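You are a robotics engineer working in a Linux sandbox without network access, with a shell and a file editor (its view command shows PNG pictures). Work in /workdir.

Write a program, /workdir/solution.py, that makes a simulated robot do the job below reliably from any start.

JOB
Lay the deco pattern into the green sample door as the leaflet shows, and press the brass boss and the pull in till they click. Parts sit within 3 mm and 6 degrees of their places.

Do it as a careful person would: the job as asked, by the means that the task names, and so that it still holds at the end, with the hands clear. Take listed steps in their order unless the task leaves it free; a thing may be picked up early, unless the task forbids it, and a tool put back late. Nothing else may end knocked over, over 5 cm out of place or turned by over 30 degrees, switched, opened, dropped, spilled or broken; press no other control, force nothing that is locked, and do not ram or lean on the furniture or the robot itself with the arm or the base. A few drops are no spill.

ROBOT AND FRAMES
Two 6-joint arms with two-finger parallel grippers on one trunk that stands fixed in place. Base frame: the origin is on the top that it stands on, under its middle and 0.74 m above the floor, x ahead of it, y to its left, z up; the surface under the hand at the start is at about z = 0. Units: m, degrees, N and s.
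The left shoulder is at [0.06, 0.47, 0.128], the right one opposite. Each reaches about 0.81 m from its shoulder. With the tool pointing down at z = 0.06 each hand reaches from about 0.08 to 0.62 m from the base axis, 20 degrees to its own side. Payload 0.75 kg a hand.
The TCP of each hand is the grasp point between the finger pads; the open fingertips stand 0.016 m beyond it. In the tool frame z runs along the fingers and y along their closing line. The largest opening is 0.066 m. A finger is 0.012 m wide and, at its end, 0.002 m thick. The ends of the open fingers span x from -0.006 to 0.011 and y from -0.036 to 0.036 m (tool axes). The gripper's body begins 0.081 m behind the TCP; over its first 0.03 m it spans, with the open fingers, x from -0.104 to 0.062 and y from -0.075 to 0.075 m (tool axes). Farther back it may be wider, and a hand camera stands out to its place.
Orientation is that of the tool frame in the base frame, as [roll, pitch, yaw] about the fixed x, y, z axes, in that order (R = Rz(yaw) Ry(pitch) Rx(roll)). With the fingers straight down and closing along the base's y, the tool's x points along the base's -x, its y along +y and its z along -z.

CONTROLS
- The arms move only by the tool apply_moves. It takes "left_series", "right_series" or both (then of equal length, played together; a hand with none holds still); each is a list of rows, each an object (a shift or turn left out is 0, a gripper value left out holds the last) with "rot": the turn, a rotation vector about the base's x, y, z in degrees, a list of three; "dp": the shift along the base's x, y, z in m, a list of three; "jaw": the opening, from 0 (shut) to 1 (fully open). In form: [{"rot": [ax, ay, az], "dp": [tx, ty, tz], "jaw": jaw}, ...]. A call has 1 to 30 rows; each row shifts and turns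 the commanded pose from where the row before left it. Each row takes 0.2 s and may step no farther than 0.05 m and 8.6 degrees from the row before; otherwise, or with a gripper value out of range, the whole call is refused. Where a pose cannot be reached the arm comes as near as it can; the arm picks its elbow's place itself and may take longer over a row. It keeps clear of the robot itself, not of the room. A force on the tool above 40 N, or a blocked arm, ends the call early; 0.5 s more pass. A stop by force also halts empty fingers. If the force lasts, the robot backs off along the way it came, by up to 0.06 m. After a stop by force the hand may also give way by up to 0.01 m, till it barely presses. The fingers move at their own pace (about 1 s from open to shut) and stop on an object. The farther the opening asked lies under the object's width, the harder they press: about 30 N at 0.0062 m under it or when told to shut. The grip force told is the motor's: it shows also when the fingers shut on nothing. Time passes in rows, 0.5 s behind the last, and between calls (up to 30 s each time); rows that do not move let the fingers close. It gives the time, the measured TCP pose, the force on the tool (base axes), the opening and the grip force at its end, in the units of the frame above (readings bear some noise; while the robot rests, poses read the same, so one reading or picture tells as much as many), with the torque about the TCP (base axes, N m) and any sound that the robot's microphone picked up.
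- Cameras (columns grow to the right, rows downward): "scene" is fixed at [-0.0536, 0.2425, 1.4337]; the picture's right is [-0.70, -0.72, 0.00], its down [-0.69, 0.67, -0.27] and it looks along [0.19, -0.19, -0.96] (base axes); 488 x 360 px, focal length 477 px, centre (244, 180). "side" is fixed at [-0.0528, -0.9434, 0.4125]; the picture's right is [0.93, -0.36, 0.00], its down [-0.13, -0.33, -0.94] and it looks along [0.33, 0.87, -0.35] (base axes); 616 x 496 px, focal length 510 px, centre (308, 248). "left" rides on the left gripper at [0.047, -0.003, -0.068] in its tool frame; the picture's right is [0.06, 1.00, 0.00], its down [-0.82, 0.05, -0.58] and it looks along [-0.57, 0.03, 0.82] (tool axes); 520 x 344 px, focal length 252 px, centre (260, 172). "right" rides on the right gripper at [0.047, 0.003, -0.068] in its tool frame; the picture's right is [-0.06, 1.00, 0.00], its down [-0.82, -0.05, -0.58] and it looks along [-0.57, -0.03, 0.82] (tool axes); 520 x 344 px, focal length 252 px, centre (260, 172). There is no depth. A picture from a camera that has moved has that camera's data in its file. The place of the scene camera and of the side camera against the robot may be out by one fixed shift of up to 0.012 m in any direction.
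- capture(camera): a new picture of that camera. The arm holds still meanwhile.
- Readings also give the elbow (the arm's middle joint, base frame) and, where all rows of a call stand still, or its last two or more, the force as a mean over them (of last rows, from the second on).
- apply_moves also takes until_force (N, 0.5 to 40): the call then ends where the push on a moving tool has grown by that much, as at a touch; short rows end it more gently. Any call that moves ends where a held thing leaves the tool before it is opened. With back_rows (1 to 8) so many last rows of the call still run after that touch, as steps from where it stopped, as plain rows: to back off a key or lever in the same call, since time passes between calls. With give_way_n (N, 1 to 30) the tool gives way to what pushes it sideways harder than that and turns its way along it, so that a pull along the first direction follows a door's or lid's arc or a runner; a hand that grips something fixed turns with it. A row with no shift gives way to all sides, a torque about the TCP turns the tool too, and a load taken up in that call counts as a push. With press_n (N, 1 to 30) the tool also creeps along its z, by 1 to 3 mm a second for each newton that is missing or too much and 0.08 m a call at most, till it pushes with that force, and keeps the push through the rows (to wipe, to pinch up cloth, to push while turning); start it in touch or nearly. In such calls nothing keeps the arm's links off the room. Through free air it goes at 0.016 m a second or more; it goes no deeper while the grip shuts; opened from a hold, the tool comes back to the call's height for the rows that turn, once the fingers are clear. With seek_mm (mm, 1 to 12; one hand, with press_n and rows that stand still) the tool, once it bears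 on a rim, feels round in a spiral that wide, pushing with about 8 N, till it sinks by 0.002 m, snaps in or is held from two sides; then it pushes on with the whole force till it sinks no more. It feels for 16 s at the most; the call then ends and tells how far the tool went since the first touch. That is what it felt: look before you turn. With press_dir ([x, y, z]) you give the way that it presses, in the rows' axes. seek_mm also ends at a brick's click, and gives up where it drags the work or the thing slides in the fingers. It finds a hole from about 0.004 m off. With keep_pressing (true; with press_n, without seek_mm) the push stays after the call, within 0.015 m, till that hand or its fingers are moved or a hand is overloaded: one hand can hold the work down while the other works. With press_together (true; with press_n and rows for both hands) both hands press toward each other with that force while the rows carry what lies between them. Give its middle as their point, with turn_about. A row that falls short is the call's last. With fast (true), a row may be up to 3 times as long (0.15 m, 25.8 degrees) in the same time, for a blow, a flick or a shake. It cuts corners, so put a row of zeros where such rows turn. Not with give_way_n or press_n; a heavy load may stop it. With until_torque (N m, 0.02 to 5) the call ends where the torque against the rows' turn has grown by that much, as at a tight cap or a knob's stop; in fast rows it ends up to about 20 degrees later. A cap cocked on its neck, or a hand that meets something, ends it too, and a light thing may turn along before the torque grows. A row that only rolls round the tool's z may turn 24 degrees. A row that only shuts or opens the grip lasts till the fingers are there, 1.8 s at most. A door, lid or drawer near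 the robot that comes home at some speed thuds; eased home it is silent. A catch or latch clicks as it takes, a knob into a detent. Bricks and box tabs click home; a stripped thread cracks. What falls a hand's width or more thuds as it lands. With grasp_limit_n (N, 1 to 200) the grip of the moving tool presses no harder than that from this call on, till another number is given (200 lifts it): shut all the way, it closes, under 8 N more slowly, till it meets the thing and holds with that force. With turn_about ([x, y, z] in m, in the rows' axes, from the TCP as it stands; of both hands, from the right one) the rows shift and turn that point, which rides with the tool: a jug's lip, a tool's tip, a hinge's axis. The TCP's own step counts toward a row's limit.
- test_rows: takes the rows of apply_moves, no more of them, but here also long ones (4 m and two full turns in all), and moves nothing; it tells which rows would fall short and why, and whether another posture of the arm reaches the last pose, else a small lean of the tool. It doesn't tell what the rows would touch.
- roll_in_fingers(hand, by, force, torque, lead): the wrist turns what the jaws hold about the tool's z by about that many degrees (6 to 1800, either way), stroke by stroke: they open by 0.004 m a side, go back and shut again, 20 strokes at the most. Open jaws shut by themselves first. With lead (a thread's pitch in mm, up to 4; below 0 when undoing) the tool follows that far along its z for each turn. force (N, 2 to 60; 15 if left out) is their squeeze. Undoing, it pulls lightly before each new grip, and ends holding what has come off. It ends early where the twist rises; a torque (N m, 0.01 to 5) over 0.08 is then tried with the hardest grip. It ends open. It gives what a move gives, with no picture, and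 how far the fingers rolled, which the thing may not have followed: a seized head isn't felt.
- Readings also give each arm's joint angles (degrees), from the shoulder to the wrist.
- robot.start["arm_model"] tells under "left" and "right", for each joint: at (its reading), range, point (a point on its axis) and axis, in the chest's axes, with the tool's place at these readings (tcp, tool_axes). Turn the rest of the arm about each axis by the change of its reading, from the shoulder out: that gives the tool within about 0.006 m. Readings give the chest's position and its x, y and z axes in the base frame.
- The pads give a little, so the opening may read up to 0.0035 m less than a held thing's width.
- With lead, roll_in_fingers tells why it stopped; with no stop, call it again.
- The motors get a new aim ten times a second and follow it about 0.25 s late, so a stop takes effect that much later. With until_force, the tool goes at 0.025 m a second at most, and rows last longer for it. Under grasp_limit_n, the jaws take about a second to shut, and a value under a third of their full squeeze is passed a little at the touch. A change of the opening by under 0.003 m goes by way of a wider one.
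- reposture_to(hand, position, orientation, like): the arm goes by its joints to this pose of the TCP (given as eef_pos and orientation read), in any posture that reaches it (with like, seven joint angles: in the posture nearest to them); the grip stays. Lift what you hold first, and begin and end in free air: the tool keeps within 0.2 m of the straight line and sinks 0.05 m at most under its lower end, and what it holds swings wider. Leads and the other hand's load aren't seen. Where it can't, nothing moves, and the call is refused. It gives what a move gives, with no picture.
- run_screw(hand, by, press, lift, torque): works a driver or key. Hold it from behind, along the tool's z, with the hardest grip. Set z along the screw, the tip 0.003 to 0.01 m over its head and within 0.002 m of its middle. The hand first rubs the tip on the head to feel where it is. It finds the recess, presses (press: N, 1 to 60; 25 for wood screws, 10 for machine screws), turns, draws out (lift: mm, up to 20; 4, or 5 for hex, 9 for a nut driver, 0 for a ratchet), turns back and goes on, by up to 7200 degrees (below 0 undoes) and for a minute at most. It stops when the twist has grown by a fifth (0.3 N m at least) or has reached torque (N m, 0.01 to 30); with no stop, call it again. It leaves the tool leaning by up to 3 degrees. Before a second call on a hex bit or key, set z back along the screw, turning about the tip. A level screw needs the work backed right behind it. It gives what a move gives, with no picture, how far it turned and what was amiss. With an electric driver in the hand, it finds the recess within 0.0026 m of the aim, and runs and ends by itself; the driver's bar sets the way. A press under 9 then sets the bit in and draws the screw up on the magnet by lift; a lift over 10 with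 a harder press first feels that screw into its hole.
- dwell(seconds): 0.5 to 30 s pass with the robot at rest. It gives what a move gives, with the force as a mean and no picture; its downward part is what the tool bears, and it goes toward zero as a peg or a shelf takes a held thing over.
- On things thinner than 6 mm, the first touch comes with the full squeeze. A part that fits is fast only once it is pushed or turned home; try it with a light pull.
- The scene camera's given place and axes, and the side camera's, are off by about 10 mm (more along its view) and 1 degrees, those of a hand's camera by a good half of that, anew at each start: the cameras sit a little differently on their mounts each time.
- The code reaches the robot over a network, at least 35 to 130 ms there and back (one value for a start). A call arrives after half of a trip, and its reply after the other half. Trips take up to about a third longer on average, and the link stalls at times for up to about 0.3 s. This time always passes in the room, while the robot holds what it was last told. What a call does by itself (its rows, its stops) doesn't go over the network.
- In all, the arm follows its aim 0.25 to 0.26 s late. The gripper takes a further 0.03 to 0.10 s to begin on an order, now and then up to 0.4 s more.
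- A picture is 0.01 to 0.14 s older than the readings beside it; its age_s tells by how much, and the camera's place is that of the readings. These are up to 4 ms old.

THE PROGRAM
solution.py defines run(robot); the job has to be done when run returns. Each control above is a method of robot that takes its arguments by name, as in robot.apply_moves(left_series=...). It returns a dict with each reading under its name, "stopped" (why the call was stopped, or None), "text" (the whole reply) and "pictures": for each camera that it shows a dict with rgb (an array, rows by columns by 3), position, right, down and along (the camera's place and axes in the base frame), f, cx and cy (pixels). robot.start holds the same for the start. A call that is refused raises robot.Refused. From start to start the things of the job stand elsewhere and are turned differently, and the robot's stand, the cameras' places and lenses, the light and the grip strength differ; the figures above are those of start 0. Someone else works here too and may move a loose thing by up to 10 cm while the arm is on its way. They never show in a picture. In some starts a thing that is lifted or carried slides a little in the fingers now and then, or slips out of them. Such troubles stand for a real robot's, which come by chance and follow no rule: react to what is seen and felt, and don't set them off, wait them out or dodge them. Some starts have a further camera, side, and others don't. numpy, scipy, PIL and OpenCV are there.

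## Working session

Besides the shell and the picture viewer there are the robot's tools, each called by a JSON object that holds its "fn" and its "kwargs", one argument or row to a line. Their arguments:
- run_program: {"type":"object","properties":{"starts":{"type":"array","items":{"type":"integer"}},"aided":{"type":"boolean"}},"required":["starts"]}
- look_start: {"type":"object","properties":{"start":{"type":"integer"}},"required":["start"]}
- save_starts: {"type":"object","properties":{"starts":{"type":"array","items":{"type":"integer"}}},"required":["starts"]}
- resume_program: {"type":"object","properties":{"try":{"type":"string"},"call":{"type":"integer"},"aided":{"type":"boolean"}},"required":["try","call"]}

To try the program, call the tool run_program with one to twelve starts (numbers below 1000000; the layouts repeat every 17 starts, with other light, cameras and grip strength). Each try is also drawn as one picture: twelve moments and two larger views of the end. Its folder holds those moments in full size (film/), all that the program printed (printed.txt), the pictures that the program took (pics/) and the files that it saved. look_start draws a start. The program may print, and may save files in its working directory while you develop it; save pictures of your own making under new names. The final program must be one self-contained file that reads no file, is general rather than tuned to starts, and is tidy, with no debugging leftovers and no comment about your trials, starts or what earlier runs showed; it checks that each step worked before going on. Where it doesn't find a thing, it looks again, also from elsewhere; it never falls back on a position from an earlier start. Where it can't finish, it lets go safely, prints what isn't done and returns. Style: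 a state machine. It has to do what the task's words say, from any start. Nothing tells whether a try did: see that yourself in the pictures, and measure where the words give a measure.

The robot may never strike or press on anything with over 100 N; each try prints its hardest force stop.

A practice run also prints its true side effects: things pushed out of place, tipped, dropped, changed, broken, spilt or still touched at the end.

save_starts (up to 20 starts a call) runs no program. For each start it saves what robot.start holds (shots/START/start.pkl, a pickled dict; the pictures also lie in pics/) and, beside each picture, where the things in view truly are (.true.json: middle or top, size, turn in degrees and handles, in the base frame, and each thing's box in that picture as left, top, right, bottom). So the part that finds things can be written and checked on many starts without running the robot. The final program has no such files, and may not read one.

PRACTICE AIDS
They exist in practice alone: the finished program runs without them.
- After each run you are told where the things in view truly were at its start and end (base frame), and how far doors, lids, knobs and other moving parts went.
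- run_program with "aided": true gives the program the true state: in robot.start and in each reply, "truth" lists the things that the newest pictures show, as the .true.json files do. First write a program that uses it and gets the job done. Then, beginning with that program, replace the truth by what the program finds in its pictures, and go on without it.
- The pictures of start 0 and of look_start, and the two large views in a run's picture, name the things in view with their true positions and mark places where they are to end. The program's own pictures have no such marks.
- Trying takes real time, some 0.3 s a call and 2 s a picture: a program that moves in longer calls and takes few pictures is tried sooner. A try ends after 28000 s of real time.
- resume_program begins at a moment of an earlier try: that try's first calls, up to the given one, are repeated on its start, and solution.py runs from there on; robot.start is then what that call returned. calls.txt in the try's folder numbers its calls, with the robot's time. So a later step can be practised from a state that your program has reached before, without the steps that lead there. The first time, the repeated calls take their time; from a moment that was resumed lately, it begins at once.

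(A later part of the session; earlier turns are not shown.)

```bash
cd /workdir && cat src/36_parts.py src/40_kin.py src/50_hand.py
```

```text
def log_tints(colours):
    """Redness and yellowness, which shade doesn't change."""
    return -np.diff(np.log(colours + 8), axis=-1)


def colour_suits(view, kind, frame):
    """Whether what lies there has the part's colour, judged against the table round about."""
    xs, ys = np.meshgrid(*[np.linspace(-1, 1, 61) * (kind.radius + 30 * MM)] * 2)
    points = np.c_[xs.ravel(), ys.ravel(), np.full(xs.size, PART_HEIGHT)]
    outside = kind.distance(points)
    pixels = view.project(apply(frame, points))
    tints, shown = log_tints(view.colours(pixels[None])[0]), view.shows(pixels)
    inner, outer = shown & (outside < -2 * MM), shown & (outside > 15 * MM) & (outside < 35 * MM)
    if not inner.any() or not outer.any():
        return False
    tint = np.median(tints[inner], 0) - np.median(tints[outer], 0)
    return all(low < value < high for value, (low, high) in zip(tint, kind.tints))


def outline_guesses(top, edges, kind):
    """Poses at which the picture's edges run like the part's outline."""
    rim, size = kind.prisms[0].rim, len(top.patch(kind.radius + top.cell))

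    def template(yaw):
        kernel = np.zeros((size, size, 2), np.float32)
        marks = rim.moved(flat_pose(0, 0, yaw))
        columns, rows = np.round(marks.points[:, :2].T / top.cell).astype(int) + size // 2
        angles = 2 * np.arctan2(marks.across[:, 1], marks.across[:, 0])
        np.add.at(kernel, (rows, columns), np.c_[np.cos(angles), np.sin(angles)] / len(rim))
        return kernel

    yaws = np.arange(0, 2 * np.pi / kind.turns, 9 * DEG) if kind.turns else [0.0]
    return top.sweep(edges, template, yaws, 0.47)[:8]


def brass_guesses(top):
    """Poses to try for the pull, which is too tall to have one outline: on yellow patches."""
    yellow = log_tints(top.image)[..., 1]
    patches = np.clip((yellow - np.median(yellow[top.valid])) / 0.25, 0, 1) * top.valid
    radius = norm(top.patch(36 * MM))
    core, around = radius < 12 * MM, (radius > 26 * MM) & (radius < 36 * MM)
    places = top.sweep(patches, lambda _: core / core.sum() - 2 * around / around.sum(), [0], 0.45)
    return [place @ flat_pose(0, 0, yaw) for place in places[:4] for yaw in np.arange(9) * 20 * DEG]


# merit: how much a sighting counts, by how well, how near and how whole the part was seen.
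Part = namedtuple("Part", "kind frame merit", defaults=[1.0])


def overlap(one, other):
    """Whether two parts claim the same place."""
    if norm(one.frame[:2, 3] - other.frame[:2, 3]) > one.kind.radius + other.kind.radius:
        return False
    small, large = sorted((one, other), key=lambda part: part.kind.radius)
    points = apply(inv(large.frame) @ small.frame, small.kind.prisms[0].rim.points)
    return (large.kind.distance(points) < 5 * MM).mean() > 0.25


def find_parts(view, free, kinds=KINDS):
    """The parts that lie on the table below a camera, where free(points) holds."""
    reach = view.eye[2] + 0.1
    top = TopView(view, PART_HEIGHT, view.eye[:2] - reach, view.eye[:2] + reach, 2.5 * MM)
    top.keep(free(top.points) & (norm(top.points[..., :2] - view.eye[:2]) < reach))
    if not top.valid.any():
        return []
    edges, guesses, found, sure = top.edges(), {}, [], []
    for kind in kinds:
        shape = TEAL if kind is CREAM else kind
        if shape not in guesses:
            guesses[shape] = brass_guesses(top) if kind is PULL else outline_guesses(top, edges, shape)
        for guess in guesses[shape]:
            taken = any(overlap(Part(kind, guess), part) for part in sure)
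            if taken or not colour_suits(view, kind, guess):
                continue
            fit = fit_part(view, kind, guess, spread([0.3, 0.3, 6], [3, 3, 2]))
            whole = fit.count / len(kind.seen_marks(apply(inv(guess), view.eye)))
            if fit.quality > 0.5 and whole > 0.7:
                nearness = min(0.35 / norm(view.eye - guess[:3, 3]), 2)
                found.append(Part(kind, levelled(fit.frame), (fit.quality - 0.48) * whole ** 3 * nearness))
                if fit.quality > 0.75:
                    sure.append(found[-1])
    return apart(sorted(found, key=lambda part: -part.merit))


def apart(parts):
    """Those of the parts that overlap none before them."""
    kept = []
    for part in parts:
        if not any(overlap(part, other) for other in kept):
            kept.append(part)
    return kept


def find_leaflet(views, door):
    """The middle of the leaflet's foot edge: where something pale begins beyond the door."""
    low, high = door[:2, 3] + [0.14, -0.55], door[:2, 3] + [0.6, 0.55]
    paleness, seen = 0, 0
    for view in views:
        whole = TopView(view, 0, view.eye[:2] - 0.3, view.eye[:2] + 0.3, 10 * MM)
        table = np.percentile(log_tints(whole.image).sum(2)[whole.valid], 70)
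        top = TopView(view, 0, low, high, 4 * MM)
        paleness += np.clip((table - log_tints(top.image).sum(2)) / 0.06 - 1.5, -1, 1) * top.valid
        seen += top.valid

    def template(yaw):
        x, y, _ = top.patch(0.27, yaw).transpose(2, 0, 1)
        board = (x > 0) & (x < 0.04) & (abs(y) < LEAFLET_WIDTH / 2)
        around = (x > -0.03) & (x < 0.04) & (abs(y) < LEAFLET_WIDTH / 2 + 0.04) & ~board
        return (board / board.sum() - around / around.sum()) / 2

    yaws = np.arange(-20, 21, 2) * DEG
    return next(iter(top.sweep(paleness / np.maximum(seen, 1), template, yaws, 0.3)), None)

# ----------------------------------------------------------------------- kinematics

class Linkage:
    """The geometry of one arm: waist, shoulder, elbow and a three-joint wrist."""

    def __init__(self, start, side):
        model = start["arm_model"][side]
        points = np.array(model["point"])
        self.shoulder = points[1] + start["chest position"]
        self.upper = norm(points[3] - points[1])
        self.fore = norm(points[5] - points[3])
        self.hand = norm(model["tcp"] - points[5])

    def polar(self, tool):
        """A pose as waist angle, wrist radius and height, roll, and lean (two, after the roll)."""
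        x, y, height = tool[:3, 3] - self.hand * tool[:3, 2] - self.shoulder
        waist = np.arctan2(y, x)
        turn = rot_z(-waist) @ tool[:3, :3] @ DOWN
        axis = np.array([turn[2, 1], -turn[2, 0], 0.0])
        lean = unit(axis) * np.arctan2(norm(axis), turn[2, 2])
        return np.array([waist, np.hypot(x, y), height, yaw_of(turn @ rot(-lean)), *lean[:2]])

    def from_polar(self, polar):
        waist, radius, height, roll, sway, lean = polar
        turn = rot_z(waist + roll) @ rot([sway, lean, 0]) @ DOWN
        wrist = self.shoulder + [radius * np.cos(waist), radius * np.sin(waist), height]
        return pose(turn, wrist + self.hand * turn[:, 2])

    def drawn_in(self, tool, radius=np.inf):
        """The pose with its wrist no farther out than this radius, and within reach."""
        polar = self.polar(tool)
        polar[1] = min(polar[1], radius, np.sqrt((self.upper + self.fore - 6 * MM) ** 2 - polar[2] ** 2))
        return self.from_polar(polar)

    def joints(self, tool):
        """A point on each joint's axis, and these axes."""
        wrist = tool[:3, 3] - self.hand * tool[:3, 2]
        span = wrist - self.shoulder
        reach = norm(span)
        level = unit(np.array([-span[1], span[0], 0.0]))
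        cosine = (self.upper ** 2 + reach ** 2 - self.fore ** 2) / (2 * self.upper * reach)
        elbow = self.shoulder + self.upper * rot(-level * np.arccos(min(cosine, 1))) @ unit(span)
        forearm = unit(wrist - elbow)
        pitch = unit(np.cross(forearm, tool[:3, 2]))
        return (np.array([self.shoulder, self.shoulder, elbow, wrist, wrist, wrist]),
                np.array([UP, level, level, forearm, pitch, tool[:3, 2]]))

    def jacobian(self, tool):
        """The twist of the tool (base axes, about the TCP) for a turn of each joint."""
        points, axes = self.joints(tool)
        return np.vstack([axes.T, np.cross(axes, tool[:3, 3] - points).T])

    def turned(self, tool, angles):
        """The pose after each joint has turned by its angle."""
        points, axes = self.joints(tool)
        for point, axis, angle in zip(points[::-1], axes[::-1], angles[::-1]):
            tool = pose(rot(angle * axis), point) @ shift(*-point) @ tool
        return tool

    def strain(self, tools, easy_reach):
        """How awkward poses are: 0 for easy ones, infinite for those beyond the arm's limits."""
        along = tools[..., :3, 2]
        span = tools[..., :3, 3] - self.hand * along - self.shoulder
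        reach, stretched = norm(span), self.upper + self.fore
        outward = unit(span * [1, 1, 0])
        slope = np.arcsin(span[..., 2] / reach) - np.arccos(np.minimum(reach / stretched, 1))
        forearm = np.cos(slope)[..., None] * outward + np.sin(slope)[..., None] * UP
        pitch_axis = unit(np.cross(forearm, along))
        level, closing = np.cross(UP, outward), tools[..., :3, 1]
        bend, swivel = angle_between(forearm, along), angle_between(pitch_axis, level)
        roll = np.maximum(angle_between(pitch_axis, closing), angle_between(level, closing))
        within = ((reach < stretched - 5 * MM) & (reach > 0.12) & (outward[..., 0] > -0.8)
                  & (bend > 15 * DEG) & (bend < 118 * DEG) & (swivel < 80 * DEG) & (roll < 162 * DEG))
        cost = (np.maximum(reach - easy_reach, 0) / 0.03) ** 2 + (roll / 2.6) ** 4 + swivel ** 2
        return np.where(within, cost, np.inf)

    def loads(self, tool):
        """Roughly the torque of the arm's own weight on each joint, in N m."""
        points, axes = self.joints(tool)
        shoulder, elbow, wrist = points[1:4]
        weights = ((1, 8.0, (shoulder + 2 * elbow) / 3), (2, 6.0, (elbow + wrist) / 2),
                   (5, 7.0, (wrist + tool[:3, 3]) / 2 - 0.01 * tool[:3, 0]))
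        torques = np.zeros(6)
        for last, weight, centre in weights:
            torques[:last + 1] -= weight * (np.cross(centre - points, UP) * axes).sum(1)[:last + 1]
        return torques


class Calibration:
    """How an arm's true pose departs from its readings, learnt from views of the door."""

    # joint offsets, give of shoulder and elbow per N m, the camera's seat on the hand
    PRIOR = np.r_[np.array([1.5, 1.2, 1.2, 3.5, 2.5, 3.0, 0.1, 0.1]) * DEG,
                  spread(0.35, [0.5, 0.5, 0.8])]

    def __init__(self, linkage, mount):
        self.linkage, self.first_mount = linkage, mount
        self.values = np.zeros(len(self.PRIOR))
        self.sightings = []

    def true_tool(self, reading, values=None):
        values = self.values if values is None else values
        offsets = values[:6].copy()
        offsets[1:3] += values[6:8] * self.linkage.loads(reading)[1:3]
        twist = self.linkage.jacobian(reading) @ offsets
        return pose(rot(twist[:3]) @ reading[:3, :3], reading[:3, 3] + twist[3:])

    def reading_for(self, tool):
        reading = tool
        for _ in range(3):
            reading = tool @ inv(self.true_tool(reading)) @ reading
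        return reading

    def mount(self, values=None):
        twist = (self.values if values is None else values)[8:]
        return shift(*TIP) @ from_twist(twist) @ shift(*-TIP) @ self.first_mount

    def learn(self, reading, door_in_camera, door):
        """Take in one more sighting; gives the door's pose that suits them all."""
        self.sightings.append((reading, door_in_camera))

        def misses(x):
            rows = []
            for tool, seen in self.sightings:
                true = self.true_tool(tool, x[3:])
                miss = to_twist(inv(flat_pose(*x[:3])) @ true @ self.mount(x[3:]) @ seen)
                rows.append(np.r_[miss / spread(0.3, [1.5, 1.5, 1]),
                                  (true[:2, 3] - tool[:2, 3]) / (15 * MM)])
            return np.array(rows)

        x = np.r_[door[:2, 3], yaw_of(door), self.values]
        prior = np.diag(np.r_[0, 0, 0, 1 / self.PRIOR])
        for turn in range(4):
            now = misses(x)
            trust = (1 + (now[:, :6] ** 2).mean(1, keepdims=True) * (turn > 0)) ** -0.5
            slopes = [(trust * (misses(x + 1e-5 * axis) - now) / 1e-5).ravel()
                      for axis in np.eye(len(x))]
            x = x - np.linalg.lstsq(np.vstack([np.transpose(slopes), prior]),
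                                    np.r_[(trust * now).ravel(), prior @ x], rcond=None)[0]
        self.values = x[3:]
        return flat_pose(*x[:3])


# ---------------------------------------------------------------------------- hands

class Stopped(Exception):
    """A call of the robot ended early."""


def stride(start, end):
    """The turn (base axes) and the shift from one pose to another."""
    return np.r_[rot_vector(end[:3, :3] @ start[:3, :3].T), end[:3, 3] - start[:3, 3]]


def rows_along(poses):
    strides = [stride(start, end) for start, end in zip(poses, poses[1:])]
    return [{"rot": (step[:3] / DEG).tolist(), "dp": step[3:].tolist()} for step in strides]


def rest(rows):
    return [{"dp": [0.0, 0.0, 0.0]} for _ in range(rows)]


class Hand:
    """One arm with its gripper and camera. Its poses are true ones, in the common frame."""

    def __init__(self, robot, side):
        self.robot, self.side = robot, side
        self.sign = 1 if side == "left" else -1
        self.linkage = Linkage(robot.start, side)
        self.clicked = False
        self.note(robot.start)
        picture = robot.start["pictures"][side]
        self.given_mount = inv(self.reading) @ camera_pose(picture)
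        self.calibration = Calibration(self.linkage, self.find_mount(picture))
        self.base = np.eye(4)  # where this arm's own base frame lies in the common one

    def note(self, reply):
        turn = Rotation.from_euler("xyz", reply[f"{self.side}_orientation"], degrees=True)
        self.reading = pose(turn.as_matrix(), reply[f"{self.side}_eef_pos"])
        self.opening = reply[f"{self.side}_grip_width"]
        for sound in re.findall("snap|click|pop", str(reply.get("heard"))):
            self.clicked = sound != "pop"

    def find_mount(self, picture):
        """The camera's pose on the tool, from where the fingers show in its picture."""
        given = self.given_mount
        fit = fit_model(View(picture, given), finger_marks(self.opening), np.eye(4),
                        spread(0.6, [5, 4, 7]), pivot=shift(*given[:3, 3]))
        return inv(fit.frame) @ given

    @property
    def tool(self):
        return self.base @ self.calibration.true_tool(self.reading)

    def look(self):
        picture = self.robot.capture(camera=self.side)["pictures"][self.side]
        self.reading = camera_pose(picture) @ inv(self.given_mount)
        tool = self.tool
        view = View(picture, tool @ self.calibration.mount())
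        view.mask_fingers(tool, self.opening)
        return view

    def posture(self, waist, radius, height, lean=0, roll=0):
        """A pose from degrees and metres, mirrored for the right arm."""
        return self.base @ self.linkage.from_polar(
            [self.sign * waist * DEG, radius, height, self.sign * roll * DEG, 0, lean * DEG])

    def bearing(self, point):
        """The waist angle (as for a posture) and the distance of a point."""
        x, y, _ = point - self.linkage.shoulder
        return self.sign * np.arctan2(y, x) / DEG, np.hypot(x, y)

    def drawn_in(self, tool, radius=np.inf):
        return self.base @ self.linkage.drawn_in(inv(self.base) @ tool, radius)

    def path(self, goals, step=35 * MM):
        """Readings that lead through these poses, swinging about the waist between them."""
        poses = [self.reading]
        for goal in goals:
            start = self.linkage.polar(poses[-1])
            end = self.linkage.polar(self.calibration.reading_for(inv(self.base) @ goal))
            for count in range(1, 200):
                leg = [self.linkage.from_polar(polar) for polar in np.linspace(start, end, count + 1)]
                strides = np.array([stride(a, b) for a, b in zip(leg, leg[1:])])
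                if norm(strides[:, :3]).max() < 8.4 * DEG and norm(strides[:, 3:]).max() < step:
                    break
            poses += leg[1:]
        return poses

    def play(self, rows, **options):
        for first in range(0, len(rows), 30):
            reply = self.robot.apply_moves(**{f"{self.side}_series": rows[first:first + 30]}, **options)
            self.note(reply)
            if reply["stopped"]:
                raise Stopped(reply["stopped"])

    def move(self, *goals, opening=None, step=35 * MM):
        rows = rows_along(self.path([self.drawn_in(goal) for goal in goals], step)) + rest(2)
        if opening is not None:
            rows[0]["jaw"] = min(opening / WIDEST, 1.0)
        self.play(rows)

    def turn_joints(self, *stages):
        """Turn the joints through these angles, each set counted from where they are now."""
        poses = [self.reading]
        for start, end in zip((np.zeros(6), *stages), stages):
            count = 1 + int(abs(end - start).sum() / (3 * DEG))
            poses += [self.linkage.turned(self.reading, angles)
                      for angles in np.linspace(start, end, count + 1)[1:]]
        self.play(rows_along(poses) + rest(2))

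    def grip(self, opening):
        self.play([{"jaw": min(opening / WIDEST, 1.0)}])
```

```bash
cd /workdir && cat src/55_room.py
```

```text
# ------------------------------------------------------------------------- planning

BODY = np.array(list(product(np.linspace(-0.104, 0.062, 4), np.linspace(-0.075, 0.075, 4),
                             (-0.081, -0.14))) + [(0.06, 0, -0.05)])  # of the gripper, with its camera
SPARE = 20 * MM  # how much wider than a part the fingers open to take it


def finger_points(opening):
    return np.array([(x, side * (opening / 2 + thick), z) for side in (1, -1) for xs, thick, z in (
        ((-3 * MM, 7 * MM), 2 * MM, 16 * MM), ((-7 * MM, 9 * MM), 6 * MM, 6 * MM),
        ((-14 * MM, 13 * MM), 14 * MM, -14 * MM)) for x in xs])


def at_poses(frames, points):
    """The points as they lie at each of many poses."""
    return np.swapaxes(frames[..., :3, :3] @ points.T, -1, -2) + frames[..., None, :3, 3]


class Room:
    """What is known of the things on the table."""

    def __init__(self, hands):
        self.shoulders = [hand.linkage.shoulder for hand in hands]
        self.door = self.leaflet = None
        self.seated = {}  # {pocket: its part's pose in the door's frame}
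        self.sightings = []

    def loose(self):
        """The parts believed to lie about, the surest first."""
        def support(part):
            return sum(other.merit for other in self.sightings
                       if other.kind is part.kind and overlap(part, other))

        ranked = apart(sorted(self.sightings, key=lambda part: (-support(part), -part.merit)))
        wanted = Counter(pocket.kind for pocket in POCKETS if pocket not in self.seated)
        parts = []
        for part in ranked:
            if wanted[part.kind] > 0:
                wanted[part.kind] -= 1
                parts.append(part)
        return parts

    def forget(self, part):
        self.sightings = [other for other in self.sightings if not overlap(part, other)]

    def fixture_gap(self, points):
        """How far points are from the robot's own feet and from the leaflet."""
        z = points[..., 2]
        gaps = [norm(points[..., :2]) - np.where(z < 0.13, 0.05, 0.03)]
        for shoulder in self.shoulders:
            radius = norm(points[..., :2] - shoulder[:2])
            gaps += [np.maximum(radius - wide, z - high)
                     for wide, high in ((0.092, 0.008), (0.066, 0.075), (0.04, 0.17))]
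        if self.leaflet is not None:
            x, y, _ = np.moveaxis(apply(inv(self.leaflet), points), -1, 0)
            gaps.append(np.max([z * np.sin(LEAFLET_LEAN) - x * np.cos(LEAFLET_LEAN),
                                abs(y) - LEAFLET_WIDTH / 2, z - LEAFLET_HEIGHT], axis=0))
        return np.min(gaps, axis=0)

    def gap(self, points, parts=()):
        """How far points are from the fixtures, the door and these parts."""
        gap = self.fixture_gap(points)
        solids = [(DOOR_SLAB, DOOR_TOP, self.door)]
        solids += [(part.kind, part.kind.height, part.frame) for part in parts]
        for solid, height, frame in solids:
            local = apply(inv(frame), points)
            gap = np.minimum(gap, np.maximum(solid.distance(local), local[..., 2] - height))
        return gap

    def is_open_table(self, points):
        level = points * [1, 1, 0]
        return (self.gap(level) > 0) & (points[..., 0] > -0.1) & (abs(points[..., 1]) < 0.72)

    def hand_gap(self, tools, opening, parts=()):
        body = at_poses(tools, BODY)
        body_gap = np.minimum(self.gap(body, parts), body[..., 2]).min(-1) - 8 * MM
        return np.minimum(body_gap, self.gap(at_poses(tools, finger_points(opening)), parts).min(-1))

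    def costs(self, hand, kind, tools, parts, easy_reach):
        """How bad it is for a hand to be at each of these poses, open for a part."""
        costs = hand.linkage.strain(inv(hand.base) @ tools, easy_reach)
        possible = np.isfinite(costs)
        gaps = self.hand_gap(tools[possible], kind.width + SPARE, parts)
        costs[possible] += np.where(gaps > 1 * MM, (np.maximum(12 * MM - gaps, 0) / (6 * MM)) ** 2, np.inf)
        return costs


# A way to move a part. `fetch` and `hold` are the tool's poses in the part's frame, before and
# after the fingers shut. Without a pocket, the goal is a place on the table.
Plan = namedtuple("Plan", "cost part hand fetch hold goal pocket")
FETCH_REACH, FINE_REACH = 0.555, 0.525  # up to where the arm is steady enough for either
RELAY_COST = 4.0


class Planner:
    """Chooses the part, the hand and the hold."""

    def __init__(self, hands, room):
        self.hands, self.room = hands, room
        self.failed = []  # plans that didn't work

    def fetches(self, hand, part, others):
        """For each hold, the best pose to fetch the part in, and its cost."""
        kind, tools = part.kind, part.frame @ part.kind.fetches
        costs = self.room.costs(hand, kind, tools, others, FETCH_REACH) + (SWAYS / (8 * DEG)) ** 2
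        for plan in self.failed:
            if plan.hand is hand and overlap(plan.part, part):
                costs += 3 * (abs(tools - plan.part.frame @ plan.fetch).max((2, 3)) < 0.2)
        return kind.fetches[np.arange(len(costs)), costs.argmin(1)], costs.min(1) + kind.hold_costs

    def seats(self, hand, pocket):
        """The ways in which a part fits a pocket, and their costs in each hold."""
        kind = pocket.kind
        seats = self.room.door @ pocket.seat @ kind.symmetries
        return seats, self.room.costs(hand, kind, seats[:, None] @ kind.holds, (), FINE_REACH)

    def direct(self, part, pocket, others):
        """The best way to take a part and put it into a pocket without letting go."""
        plans = []
        for hand in self.hands:
            fetches, fetch_costs = self.fetches(hand, part, others)
            seats, costs = self.seats(hand, pocket)
            seat, hold = np.unravel_index((costs + fetch_costs).argmin(), costs.shape)
            plans.append(Plan(costs[seat, hold] + fetch_costs[hold], part, hand, fetches[hold],
                              part.kind.holds[hold], seats[seat], pocket))
        return min(plans, key=lambda plan: plan.cost)

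    def relay(self, part, pocket, others):
        """The best way to set a part down on the table where it can be taken in a better hold."""
        kind, room = part.kind, self.room
        spots = np.array(list(product(np.arange(0.1, 0.56, 0.04), np.arange(-0.48, 0.5, 0.04), [0])))
        around = spots[:, None] + np.insert(circle(kind.radius, 12), 2, 0, axis=1)
        spots = spots[(room.gap(around, others).min(1) > 15 * MM) & (room.gap(spots, others) > 30 * MM)]
        frames = np.array([flat_pose(x, y, yaw * DEG)
                           for (x, y, _), yaw in product(spots, range(0, 360, 30))])
        there = [room.costs(hand, kind, frames[:, None] @ kind.holds, (), FETCH_REACH)
                 for hand in self.hands]
        onward = np.min([(costs + kind.hold_costs + self.seats(hand, pocket)[1].min(0)).min(1)
                         for hand, costs in zip(self.hands, there)], axis=0)
        onward += RELAY_COST + norm(frames[:, :2, 3] - part.frame[:2, 3])
        plans = []
        for hand, costs in zip(self.hands, there):
            fetches, fetch_costs = self.fetches(hand, part, others)
            total = fetch_costs + costs + onward[:, None]
            spot, hold = np.unravel_index(total.argmin(), total.shape)
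            plans.append(Plan(total[spot, hold], part, hand, fetches[hold], kind.holds[hold],
                              frames[spot], None))
        return min(plans, key=lambda plan: plan.cost)

    def best(self, pockets, loose):
        """Share out the parts among these pockets, and plan the easiest move."""
        parts = [part for part in loose if part.kind is pockets[0].kind]
        others = [[other for other in loose if other is not part] for part in parts]
        plans = [[self.direct(part, pocket, rest) for pocket in pockets]
                 for part, rest in zip(parts, others)]
        costs = np.array([[min(plan.cost, 20) + norm(plan.goal[:2, 3] - plan.part.frame[:2, 3])
                           for plan in line] for line in plans])
        part, pocket = min(zip(*linear_sum_assignment(costs)), key=lambda pair: costs[pair])
        plan = plans[part][pocket]
        if plan.cost > RELAY_COST + 4:
            plan = min(plan, self.relay(parts[part], pockets[pocket], others[part]),
                       key=lambda plan: plan.cost)
        return plan
```

```bash
cd /workdir && cat src/60_job.py
```

```text
# -------------------------------------------------------------------------- the job

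# Postures: waist angle, wrist radius and height, lean, roll.
PARKED = (25, 0.22, 0.33)
SURVEY = ([(waist, 0.2, 0.33, 35) for waist in (25, -15, -55, -95)]
          + [(-95, 0.3, 0.33, 15)] + [(waist, 0.36, 0.33, 15) for waist in (-78, -56, -34, -12, 10)])
TRAVEL_HEIGHT = 75 * MM  # of the fingertips
ENTRY = 3 * MM  # how far above its seat a part is as it enters the pocket
HOVER = 9 * MM  # how far above that it waits while it is aimed

# Joint angles from the waist to the tool. Each joint stops short of its command by its friction,
# so for fine moves all of them back off first and arrive from the same side.
SHOULDER = np.array([0, 1.0, 0, 0, 0, 0])  # lowers the hand
BACK_OFF = np.array([0.6, -2.5, -1.0, 1.0, 1.0, 1.5]) * DEG


def door_views(waist, distance):
    """Postures for seeing a door at this bearing, as unlike each other as may be."""
    far = min(distance, 0.53)
    return [(waist + 3, far - 0.1, 0.2, 15), (waist - 12, far - 0.07, 0.2, 0, -60),
            (waist + 8, far, 0.17, 0, -140), (waist + 3, far - 0.02, 0.16, 0, 100),
            (waist + 15, 0.26, 0.35, 15), (waist - 8, 0.26, 0.35, 15), (waist - 25, 0.26, 0.35, 15)]


def locate_door(view, near, seated):
    """The door's pose from a view that is known only roughly, or None."""
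    yaws = yaw_of(near) + np.arange(-12, 13, 2) * DEG
    guess = guess_door(view, near[:2, 3] - 0.3, near[:2, 3] + 0.3, yaws)
    if guess is None:
        return None
    fit = fit_model(view, door_marks(apply(inv(guess), view.eye), seated), guess,
                    spread([2.5, 2.5, 2], [8, 8, 12]))
    return fit.frame if fit.quality > 0.72 and fit.count > 200 else None


def turned_like(kind, frame, wanted):
    """Of the poses in which a part looks the same, the one nearest to `wanted`."""
    turn = yaw_of(inv(frame) @ wanted)
    if kind.turns:
        turn = round(turn * kind.turns / (2 * np.pi)) * 2 * np.pi / kind.turns
    return frame @ flat_pose(0, 0, turn)


def misfit(kind, frame, seat):
    """How far the worst corner of a part lies beside its seat, and above it."""
    corners = np.insert(kind.outline, 2, 0, axis=1)
    offsets = apply(inv(seat) @ turned_like(kind, frame, seat), corners) - corners
    return norm(offsets[:, :2]).max(), offsets[:, 2].max()


class Job:
    """The state machine. Each state is a method that returns the next one."""

    def __init__(self, robot):
        self.robot = robot
        self.hands = [Hand(robot, side) for side in ("left", "right")]
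        self.room = Room(self.hands)
        self.planner = Planner(self.hands, self.room)
        self.door_guesses = self.guess_doors()
        self.active = None  # the hand that is out of its parking place
        self.plan = None
        self.held = None  # the pose in the tool frame of the part in the hand
        self.door = None  # the door as the active hand has last seen it
        self.counts = Counter()

    def run(self):
        state = self.find_door
        while state:
            try:
                state = state()
            except (Stopped, self.robot.Refused) as trouble:
                print(f"A move was cut short: {trouble}")
                state = self.recover if self.again("stops", 20) else self.give_up

    def again(self, what, limit):
        """Count one more attempt at something, and tell whether it is within the limit."""
        self.counts[what] += 1
        return self.counts[what] <= limit

    # ---- moving about

    def use(self, hand):
        if self.active not in (None, hand):
            self.travel(self.active, self.active.posture(*PARKED), WIDEST)
        self.active = hand

    def travel(self, hand, goal, opening=None):
        """Go to a pose over the parts, and round the pole and the leaflet."""
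        def raised(tool):
            return hand.drawn_in(shift(z=max(TRAVEL_HEIGHT - apply(tool, TIP)[2], 0)) @ tool)

        def risk(route):
            tools = np.array([hand.calibration.true_tool(reading) for reading in hand.path(route)])
            points = at_poses(hand.base @ tools, np.vstack([BODY, circle3(self.swing, TIP)]))
            crowding = np.maximum(25 * MM - self.room.fixture_gap(points).min(1), 0) / (5 * MM)
            return (crowding ** 2).sum() + 5 * np.isinf(hand.linkage.strain(tools, 1)).sum()

        if apply(hand.tool, TIP)[2] < TRAVEL_HEIGHT - 15 * MM:
            hand.move(raised(hand.tool), step=20 * MM)
        start, end = raised(hand.tool), raised(goal)
        routes = [[start, end]] + [[start, hand.drawn_in(start, radius), hand.drawn_in(end, radius), end]
                                   for radius in (0.42, 0.32)]
        best = min(range(len(routes)), key=lambda index: risk(routes[index]) + 3 * index)
        hand.move(*routes[best], goal, opening=opening)

    @property
    def swing(self):
        """How far from the fingertips the hand or its load may reach."""
        return WIDEST / 2 if self.held is None else self.plan.part.kind.radius + 15 * MM

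    def look_from(self, hand, posture):
        self.use(hand)
        self.travel(hand, hand.posture(*posture), WIDEST)
        return hand.look()

    # ---- seeing

    def guess_doors(self):
        """Rough places of the door: from the fixed cameras, and then from the hands'."""
        def views():
            for camera in ("scene", "side"):
                if camera in self.robot.start["pictures"]:
                    picture = self.robot.capture(camera=camera)["pictures"][camera]
                    yield View(picture, camera_pose(picture))
            for hand, waist in product(self.hands, (-45, -70)):
                yield self.look_from(hand, (waist, 0.3, 0.35, 15))

        for view in views():
            door = guess_door(view, (0.05, -0.4), (0.6, 0.4), np.arange(-30, 31, 3) * DEG)
            if door is not None:
                yield door

    def see_door(self, view):
        """Bring the door's pose up to date from a close view; tells whether it was seen."""
        marks = door_marks(apply(inv(self.door), view.eye), self.room.seated)
        fit = fit_model(view, marks, self.door, spread(0.7, 2.5), pivot=shift(*self.active.tool[:3, 3]))
        if fit.quality > 0.5:
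            self.door = fit.frame
        return fit.quality > 0.5

    def see_held(self, view):
        """Bring the held part's pose up to date, allowing for its having slid in the fingers."""
        kind, tool = self.plan.part.kind, self.active.tool
        pivot = tool @ shift(*TIP)
        fit = fit_part(view, kind, tool @ self.held, spread([0.5, 1, 1.5], [1.5, 1, 1]), pivot)
        slid = fit_part(view, kind, tool @ self.held, spread([0.5, 6, 4], [5, 1, 4]), pivot)
        if slid.quality > fit.quality + 0.04:
            fit = slid
        self.held = inv(tool) @ fit.frame
        return fit

    def see_loose(self, view, sigma):
        """Bring the pose of the part to be fetched up to date; tells whether it was seen."""
        part = self.plan.part
        fit = fit_part(view, part.kind, part.frame, sigma)
        if fit.quality > 0.55:
            frame = turned_like(part.kind, fit.frame, part.frame)
            self.plan = self.plan._replace(part=part._replace(frame=frame))
        return fit.quality > 0.55

    @property
    def seat(self):
        return self.door @ inv(self.room.door) @ self.plan.goal

    # ---- states: getting to know the room

    def find_door(self):
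        for hand in self.hands:
            self.travel(hand, hand.posture(*PARKED), WIDEST)
        self.room.door = next(self.door_guesses, None)
        if self.room.door is None:
            print("The door wasn't found.")
            return self.give_up
        return self.calibrate

    def calibrate(self):
        """Learn each arm's errors from views of the door, and agree on where the door is."""
        doors = []
        for hand in self.hands:
            door = self.room.door
            hand.calibration.sightings.clear()
            for posture in door_views(*hand.bearing(door[:3, 3])):
                view = self.look_from(hand, posture)
                seen = locate_door(view, door, {})
                if seen is not None:
                    door = hand.calibration.learn(hand.reading, inv(view.frame) @ seen, door)
            if len(hand.calibration.sightings) < 3:
                return self.find_door
            doors.append(door)
        self.room.door = levelled(np.mean(doors, axis=0))
        for hand, door in zip(self.hands, doors):
            hand.base = self.room.door @ inv(door)
        return self.survey

    def survey(self):
        """Look over the whole table, each time from other angles."""
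        offset = 8 * (self.counts["surveys"] % 3)
        self.counts["surveys"] += 1
        views = [self.look_from(hand, (waist + offset, *others))
                 for hand in self.hands[::-1] for waist, *others in SURVEY]
        if self.room.leaflet is None:
            self.room.leaflet = find_leaflet(views, self.room.door)
        self.room.sightings = [part for view in views
                               for part in find_parts(view, self.room.is_open_table)]
        return self.choose

    # ---- states: one part after the other

    def choose(self):
        room = self.room
        for number, step in enumerate(STEPS):
            pockets = [pocket for pocket in step if pocket not in room.seated]
            if not pockets or not self.again(("moves", number), 5 * len(step) + 5):
                continue
            loose = room.loose()
            known = sum(part.kind is step[0].kind for part in loose)
            if known < len(pockets) and self.again(("searches", number), 2):
                return self.survey
            if known:
                self.plan = self.planner.best(pockets, loose)
                if np.isfinite(self.plan.cost):
                    return self.approach
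        return self.inspect

    def approach(self):
        """Look at the part from above; plan anew if it isn't where it was."""
        plan, room = self.plan, self.room
        hand, part = plan.hand, plan.part
        self.use(hand)
        self.travel(hand, part.frame @ plan.fetch @ shift(10 * MM, 0, -80 * MM), WIDEST)
        view = hand.look()
        found = find_parts(view, room.is_open_table)
        room.forget(part)
        room.sightings += found
        here = [other for other in found if other.kind is part.kind and overlap(part, other)]
        if not here:
            return self.look_around
        frame = turned_like(part.kind, here[0].frame, part.frame)
        if misfit(part.kind, frame, part.frame)[0] > 15 * MM:
            return self.choose
        self.plan = plan._replace(part=part._replace(frame=frame))
        return self.grasp if self.see_loose(view, spread([0.4, 0.4, 1.5], [2, 2, 3])) else self.look_around

    def look_around(self):
        """The part isn't where it was thought to be: look for it round about."""
        hand, part = self.plan.hand, self.plan.part
        print(f"The {part.kind.name} isn't where it was; looking for it.")
        self.room.forget(part)
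        waist, distance = hand.bearing(part.frame[:3, 3])
        for turn, lean in ((0, 20), (18, 25), (-18, 25)):
            view = self.look_from(hand, (waist + turn, np.clip(distance - 0.03, 0.18, 0.48), 0.3, lean))
            self.room.sightings += find_parts(view, self.room.is_open_table)
        return self.choose

    def grasp(self):
        """Go down round the part, check that it lies between the fingers, and shut them."""
        hand, kind, fetch = self.plan.hand, self.plan.part.kind, self.plan.fetch
        bias = np.zeros(3)
        for _ in range(4):
            hand.move(self.plan.part.frame @ fetch @ shift(z=-30 * MM), opening=kind.width + SPARE)
            if not self.see_loose(hand.look(), spread([0.5, 0.5, 1.5], [2, 2, 1.5])):
                return self.look_around
            hand.move(shift(*-bias) @ self.plan.part.frame @ fetch, step=15 * MM)
            if not self.see_loose(hand.look(), spread([0.5, 0.5, 1], [1.5, 1.5, 1.5])):
                return self.look_around
            aim = self.plan.part.frame @ fetch
            miss = apply(hand.tool, TIP) - apply(aim, TIP)
            if norm(miss[:2]) < 4 * MM and abs(miss[2]) < 2.2 * MM:
                break
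            bias += 0.6 * miss
        else:
            self.planner.failed.append(self.plan)
            return self.choose
        slack = to_twist(inv(aim) @ hand.tool) * [0, 1, 0, 1, 0, 1]
        hand.grip(0)
        if not 0.3 * kind.width < hand.opening < kind.width + 4 * MM:
            self.planner.failed.append(self.plan)
            hand.grip(kind.width + SPARE)
            return self.look_around
        self.held = inv(self.plan.hold @ from_twist(slack))
        self.room.forget(self.plan.part)
        return self.carry

    def carry(self):
        hand = self.plan.hand
        self.travel(hand, shift(z=35 * MM) @ self.plan.goal @ inv(self.held))
        if hand.opening < 1.2 * MM:
            return self.recover
        self.door, hand.clicked = self.room.door, False
        return self.insert if self.plan.pocket else self.set_down

    def see_both(self):
        """The held part's pose, with the door's brought up to date; None if either isn't seen."""
        view = self.active.look()
        fit = self.see_held(view)
        if self.active.opening < 1.2 * MM:
            raise Stopped("the part has left the fingers")
        seen = self.see_door(view.without(self.plan.part.kind, fit.frame))
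        return fit.frame if seen else None

    def correction(self, frame):
        """Joint angles that bring the part to the pocket's mouth, and how far off it
        would be if the shoulder alone lowered it there."""
        hand, kind = self.plan.hand, self.plan.part.kind
        mouth = turned_like(kind, self.seat, frame) @ shift(z=ENTRY)
        lever = inv(hand.base) @ hand.tool
        slopes = np.transpose([
            to_twist(inv(frame) @ hand.base @ hand.linkage.turned(lever, 1e-4 * axis) @ inv(lever)
                     @ inv(hand.base) @ frame) / 1e-4 for axis in np.eye(6)])
        wanted = to_twist(inv(frame) @ mouth)
        weights = 1 / np.r_[1 * DEG, 1 * DEG, 0.2 * MM / kind.radius, 0.2 * MM, 0.2 * MM, 0.2 * MM]
        angles = np.linalg.lstsq(np.vstack([weights[:, None] * slopes, np.diag(1 - SHOULDER) / (2 * DEG)]),
                                 np.r_[weights * wanted, np.zeros(6)], rcond=None)[0]
        drop = wanted[5] / slopes[5, 1]
        left = wanted - drop * slopes[:, 1]
        return angles, norm(left[3:5]) + abs(left[2]) * kind.radius, drop, -slopes[5, 1]

    def insert(self):
        """Aim the part from just above its pocket, and lower it by the shoulder alone."""
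        hand, kind = self.plan.hand, self.plan.part.kind
        frame = self.see_both()
        for landing in range(6):
            for aiming in range(5):
                if frame is None:
                    return self.recover
                angles, off, drop, lever = self.correction(frame)
                if aiming and off < (0.3 + 0.2 * aiming) * MM and 3 * MM < drop * lever < 2 * HOVER:
                    break
                angles = angles - SHOULDER * HOVER / lever
                hand.turn_joints(SHOULDER * (min(angles[1], 0) + BACK_OFF[1]), angles + BACK_OFF,
                                 angles + BACK_OFF, angles + BACK_OFF / 3, angles)
                frame = self.see_both()
            else:
                continue
            press = SHOULDER * (drop + (ENTRY + 3 * MM) / lever)
            hand.turn_joints(press / 2, press)
            frame = self.see_both()
            if frame is not None and misfit(kind, frame, self.seat)[1] > 2.2 * MM:
                self.wiggle()
                frame = self.see_both()
            if frame is not None and misfit(kind, frame, self.seat)[1] < 2.2 * MM:
                return self.press if kind.clicks else self.release
            hand.turn_joints(-press + SHOULDER * BACK_OFF[1], -press + BACK_OFF, -press + BACK_OFF / 3, -press)
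            frame = self.see_both()
        self.planner.failed.append(self.plan)
        return self.put_back

    def wiggle(self):
        """Rub the part round on the pocket's rim, in a growing spiral."""
        hand = self.plan.hand
        turns = np.linspace(0.5, 2.5, 17)[:, None] * 2 * np.pi
        sizes = np.array([0.45, 0, 0.7, 0, 0, 1.0]) * DEG * np.linspace(0.5, 1, 17)[:, None]
        hand.turn_joints(*(sizes * np.sin(turns * [1, 0, 1, 0, 0, 1.6] + [0, 0, np.pi / 2, 0, 0, 0])), np.zeros(6))

    def press(self):
        hand = self.plan.hand
        for force in (10, 16, 24):
            if not hand.clicked:
                hand.play(rest(8), press_n=force, press_dir=[0, 0, -1])
        return self.release

    def release(self):
        """Let go, and check from above that the part lies in its pocket."""
        hand, kind, pocket = self.plan.hand, self.plan.part.kind, self.plan.pocket
        hand.grip(hand.opening + 12 * MM)
        self.held = None
        hand.move(hand.tool @ shift(z=-45 * MM), step=15 * MM)
        hand.grip(WIDEST)
        view = hand.look()
        self.see_door(view.without(kind, self.seat))
        fit = fit_part(view, kind, self.seat, spread(1.5, [1.5, 1.5, 2.5]))
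        beside, above = misfit(kind, fit.frame, self.seat)
        if fit.quality > 0.5 and beside < 2.5 * MM and above < 2.2 * MM and hand.clicked >= kind.clicks:
            self.room.seated[pocket] = levelled(inv(self.door) @ fit.frame, POCKET_FLOOR - 0.7 * MM)
            print(f"The {pocket.name} is in.")
        else:
            print(f"The {pocket.name} isn't in.")
            self.room.seated[pocket] = inv(self.door) @ fit.frame
        return self.choose

    def put_back(self):
        self.plan = self.plan._replace(goal=levelled(self.plan.part.frame), pocket=None)
        return self.carry

    def set_down(self):
        hand, kind, goal = self.plan.hand, self.plan.part.kind, self.plan.goal
        self.see_held(hand.look())
        hand.move(shift(z=20 * MM) @ goal @ inv(self.held))
        hand.move(shift(z=-2 * MM) @ goal @ inv(self.held), step=10 * MM)
        hand.grip(kind.width + SPARE)
        self.held = None
        hand.move(hand.tool @ shift(z=-45 * MM), step=15 * MM)
        self.room.sightings.append(Part(kind, goal))
        return self.choose

    def recover(self):
        hand = self.active
        if self.held is not None and hand.opening > 1.2 * MM:
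            return self.carry
        if self.held is not None:
            print(f"The {self.plan.part.kind.name} has slipped out.")
            self.held = None
            hand.grip(WIDEST)
            return self.look_around
        return self.choose if self.room.sightings else self.find_door

    # ---- states: the end

    def inspect(self):
        return self.finish

    def give_up(self):
        return None

    def finish(self):
        self.use(None)
        missing = [pocket.name for pocket in POCKETS if pocket not in self.room.seated]
        print("Not done: " + ", ".join(missing) if missing else "The pattern is complete.")


def circle3(radius, centre):
    return np.insert(circle(radius, 8), 2, 0, axis=1) + centre


def run(robot):
    Job(robot).run()
```

```bash
cd /workdir && cat dev/harness.py; cat rp.py; cat summ.py; cat mk.sh build.sh; cat t26.py; ls runs runs/009* 
```

```text
# ---- dev harness
import pickle, os, time, traceback
np.set_printoptions(suppress=True, linewidth=220, precision=2)
def tw(T): return (to_twist(T) / spread(1, 1)).round(2)
START = int(os.getcwd().split('start')[-1]) if 'start' in os.getcwd() else -1
class Logged:
    def __init__(s, robot):
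        s.r = robot; s.start = robot.start; s.Refused = robot.Refused; s.log = []; s.out = open('notes.txt', 'w'); s.truth = robot.start.get('truth'); s.state = ''; s.clock = 0; s.npic = 0; s.last = robot.start
    def __getattr__(s, name):
        def call(**kw):
            r = getattr(s.r, name)(**kw)
            s.log.append(dict(name=name, kw=kw, state=s.state, r={k: v for k, v in r.items() if k not in ('pictures', 'text')}))
            if name == 'capture':
                s.truth = r.get('truth'); s.npic += 1
                s.log[-1].update(n=s.npic, pic={k: v for k, v in r['pictures'][kw['camera']].items() if k != 'rgb'})
            elif 'clock' in r: s.clock = r['clock']; s.last = r
            extra = [l for l in r['text'].split('\n') if not l.startswith(('left_', 'right_', 'chest', 'clock', 'left joints', 'right joints'))]
            if name != 'capture' and (extra or r.get('stopped')): s.say('   !', len(s.log), r.get('stopped'), extra)
            return r
        return call
    def say(s, *a): print(*a, file=s.out, flush=True)
def wrap_method(cls, name, after):
    f = getattr(cls, name)
    def g(self, *a, **k):
        r = f(self, *a, **k); after(self, r, *a); return r
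    g.__name__ = name; setattr(cls, name, g)
def true_of(R, kind, frame):
    c = apply(frame, np.r_[(kind.outline.max(0) + kind.outline.min(0)) / 2, 0])
    m = sorted([t for t in R.truth or [] if t['name'] == kind.name], key=lambda t: norm(t['centre'][:2] - c[:2]))
    return (np.array(m[0]['centre']) * 1000, m[0]['yaw'], m[0].get('tilt')) if m else None
def run(robot):
    global fit_model, print
    R = Logged(robot); fits = []; fm = fit_model; pr = print
    def logged_print(*a, **k):
        if 'file' in k: return pr(*a, **k)
        R.say('>>', *a)
        if not a[0].endswith('is in.'): pr(*a)
    print = logged_print
    def logged_fit(view, model, guess, sigma, pivot=None, loose=1.0):
        f = fm(view, model, guess, sigma, pivot, loose); fits.append(f); del fits[:-8]; return f
    fit_model = logged_fit
    job = Job(R)
    def on_look(h, v):
        p = job.plan
        R.log[-1].update(frame=v.frame, tool=h.tool, opening=h.opening, held=job.held, door=job.door, roomdoor=job.room.door, seated={q.name: f for q, f in job.room.seated.items()},
                         plan=p and dict(kind=p.part.kind.name, frame=p.part.frame, hold=p.hold, fetch=p.fetch, goal=p.goal, pocket=p.pocket and p.pocket.name))
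    wrap_method(Hand, 'look', on_look)
    def on_both(j, frame):
        k = j.plan.part.kind; h = j.plan.hand
        if frame is None: return R.say('  both: none', [round(f.quality, 2) for f in fits[-3:]])
        a, off, drop, lever = j.correction(frame); rel = inv(j.seat) @ turned_like(k, frame, j.seat); t = true_of(R, k, frame)
        R.say('  p%d' % R.npic, 'rel', tw(rel), 'off %.2f drop %.1f top %.1f' % (off / MM, drop * lever / MM, misfit(k, frame, j.seat)[1] / MM), 'held', tw(j.plan.hold @ j.held).round(1), 'q', [round(f.quality, 2) for f in fits[-3:]], fits[-1].count, 'tz', t and t[0][2])
    wrap_method(Job, 'see_both', on_both)
    wrap_method(Job, 'wiggle', lambda j, r: R.say('  wiggled'))
    wrap_method(Job, 'see_loose', lambda j, r, *a: R.say('  p%d' % R.npic, 'loose q %.2f' % fits[-1].quality, 'tool-aim', tw(inv(j.plan.part.frame @ j.plan.fetch) @ j.plan.hand.tool), 'z %.1f' % (j.plan.part.frame[2, 3] / MM)))
    def on_release(j, r):
        k = j.plan.part.kind; f = fits[-1]
        R.say('  p%d' % R.npic, 'after', tw(inv(j.seat) @ turned_like(k, f.frame, j.seat)), np.array(misfit(k, f.frame, j.seat)) / MM, [round(f.quality, 2) for f in fits[-2:]], 'clicked', j.plan.hand.clicked, true_of(R, k, f.frame))
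    wrap_method(Job, 'release', on_release)
    def on_survey(j, r):
        R.say('  door', j.room.door[:2, 3] / MM, yaw_of(j.room.door) / DEG, 'leaflet', None if j.room.leaflet is None else (j.room.leaflet[:2, 3] / MM, round(yaw_of(j.room.leaflet) / DEG)), [len(h.calibration.sightings) for h in j.hands], [tw(h.base) for h in j.hands])
        R.say('  loose', [(p.kind.name.split()[-2], *(p.frame[:2, 3] / MM).round().astype(int).tolist(), round(float(p.merit), 2)) for p in j.room.loose()])
    wrap_method(Job, 'survey', on_survey)
    def on_choose(j, r):
        p = j.plan
        if r.__name__ == 'approach': R.say('=====', p.hand.side, p.part.kind.name, '->', p.pocket and p.pocket.name, 'cost %.1f' % p.cost, 'at', (p.part.frame[:3, 3] / MM).round(), 'lean %.0f' % (tilt_of(p.hold) / DEG * np.sign(p.hold[2, 0])), 'sway %.0f' % (norm(rot_vector((inv(p.fetch) @ p.hold)[:3, :3])) / DEG), 'polar', p.hand.linkage.polar(p.goal @ p.hold)[:4])
    wrap_method(Job, 'choose', on_choose)
    for name in STATES:
        def make(f, name):
            def g(self):
                R.state = name; R.say('[%s] call %d t=%.0f cpu=%.0f' % (name, len(R.log), R.clock, time.process_time()))
                if name == 'choose': pickle.dump(R.log, open('log.pkl', 'wb'))
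                return f(self)
            g.__name__ = name; return g
        setattr(Job, name, make(getattr(Job, name), name))
    try: job.run()
    except Exception: R.say(traceback.format_exc()); raise
    finally: pickle.dump(R.log, open('log.pkl', 'wb'))
STATES = 'find_door calibrate survey choose approach look_around grasp carry insert press release put_back set_down recover inspect give_up finish'.split()
import os;os.environ['OMP_NUM_THREADS']='1'
from dv import *
from lib import *
np.set_printoptions(precision=2,suppress=True,linewidth=170)
NAME={k.name:k for k in KINDS};PK={p.name:p for p in POCKETS}
def tw(T): return (to_twist(T)/spread(1,1)).round(2)
_c={}
def caps(run):
    if run not in _c:
        log=pickle.load(open(f'runs/{run}/log.pkl','rb'));_c[run]={l['n']:l for l in log if l['name']=='capture'}
        fs=sorted(f for f in glob.glob(f'runs/{run}/pics/*.png') if not os.path.basename(f).startswith('000_'))
        fs.sort(key=lambda f:int(os.path.basename(f).split('_')[0]))
        for n,f in enumerate(fs,1):
            if n in _c[run]:_c[run][n]['file']=f
    return _c[run]
def view(run,n):
    l=caps(run)[n];pic=dict(l['pic'],rgb=cv2.imread(l['file'])[...,::-1])
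    v=View(pic,l.get('frame',camera_pose(pic)))
    if 'tool' in l:v.mask_fingers(l['tool'],l['opening'])
    return v,l
def crop(im,c,w,h,scale):
    x,y=int(c[0]*scale-w/2),int(c[1]*scale-h/2);x=min(max(x,0),im.shape[1]-w);y=min(max(y,0),im.shape[0]-h);return im[y:y+h,x:x+w]
def part_marks(v,k,F): return k.seen_marks(apply(inv(F),v.eye)).moved(F)
import sys,re,glob
for d in sorted(sum([glob.glob(f'runs/{a}*') for a in sys.argv[1:] if not a.startswith('-')],[])):
    L=open(d+'/notes.txt').read().split('\n');print('#####',d,[l for l in L if l.startswith('[')][-1])
    o='';n=0
    for l in L:
        if l.startswith('====='):
            print(o);w=l.split();o=f"{w[1][0]} {l.split('->')[1].split('cost')[0].strip()[-22:]} c{w[w.index('cost')+1]} l{w[w.index('lean')+1]} s{w[w.index('sway')+1]} r{l.split('polar')[1].strip(' []').split()[1]}: "
        elif ' rel ' in l:
            top=float(l.split('top ')[1].split()[0]);off=float(l.split('off ')[1].split()[0]);tz=l.split('tz ')[1]
            o+=f'L({off:.1f},{top:.1f},{tz[:2]})' if top<6.5 else '.'
        elif 'wiggled' in l:o+='W'
        elif 'loose q' in l:o+='q'+l.split('loose q ')[1][2:4]+' '
        elif ' after ' in l:o+=' after'+re.sub(r'\s+',' ',l.split(']',1)[1]).replace('array','').replace('clicked ','')
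        elif 'heard' in l:o+='<'+l.split('heard: ')[1].split("'")[0]+'>'
        elif l.startswith('>>') and not l.endswith('is in.'):o+=' |'+l[3:70]+'| '
        elif l.startswith('[') and l.split(']')[0][1:] in('survey','put_back','recover','set_down','give_up'):o+=l.split(' t=')[0]
        elif 'out of reach' in l:o+='!'
        elif 'none' in l or 'Error' in l:o+=l
    print(o)
#!/bin/bash
cd /workdir; ./build.sh; cat lib.py dev/harness.py $@ > solution.py; python -c "import solution"
#!/bin/bash
cd /workdir; cat src/[1-8]*.py > lib.py
from rp import *
ims=[]
for run,n in(('009_start0',42),('009_start0',43),('009_start0',46),('009_start0',61),('009_start3',39),('009_start3',41)):
    v,l=view(run,n);k=NAME[l['plan']['kind']]
    G=l['tool']@l['held'] if l['held'] is not None else l['plan']['frame'] if l['state']!='release' else l['door']@inv(l['roomdoor'])@l['plan']['goal']
    f=fit_part(v,k,G,spread([.5,.5,1.5],[2,2,1.5]));print(n,l['state'],f.quality)
    ims.append(crop(draw(v,part_marks(v,k,f.frame),3),v.project(apply(f.frame,[0,0,.015])),400,400,3))
mont(ims,3,'v/a.png')
runs:
002_start16
003_start0
005_start1
005_start11
005_start4
005_start6
006_start0
006_start4
006_start6
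007_start0
007_start4
007_start6
008_start4
009_start0
009_start3

runs/009_start0:
calls.txt
film
film.png
log.pkl
notes.txt
pics
printed.txt
solution.py

runs/009_start3:
calls.txt
film
film.png
log.pkl
notes.txt
pics
printed.txt
solution.py
```

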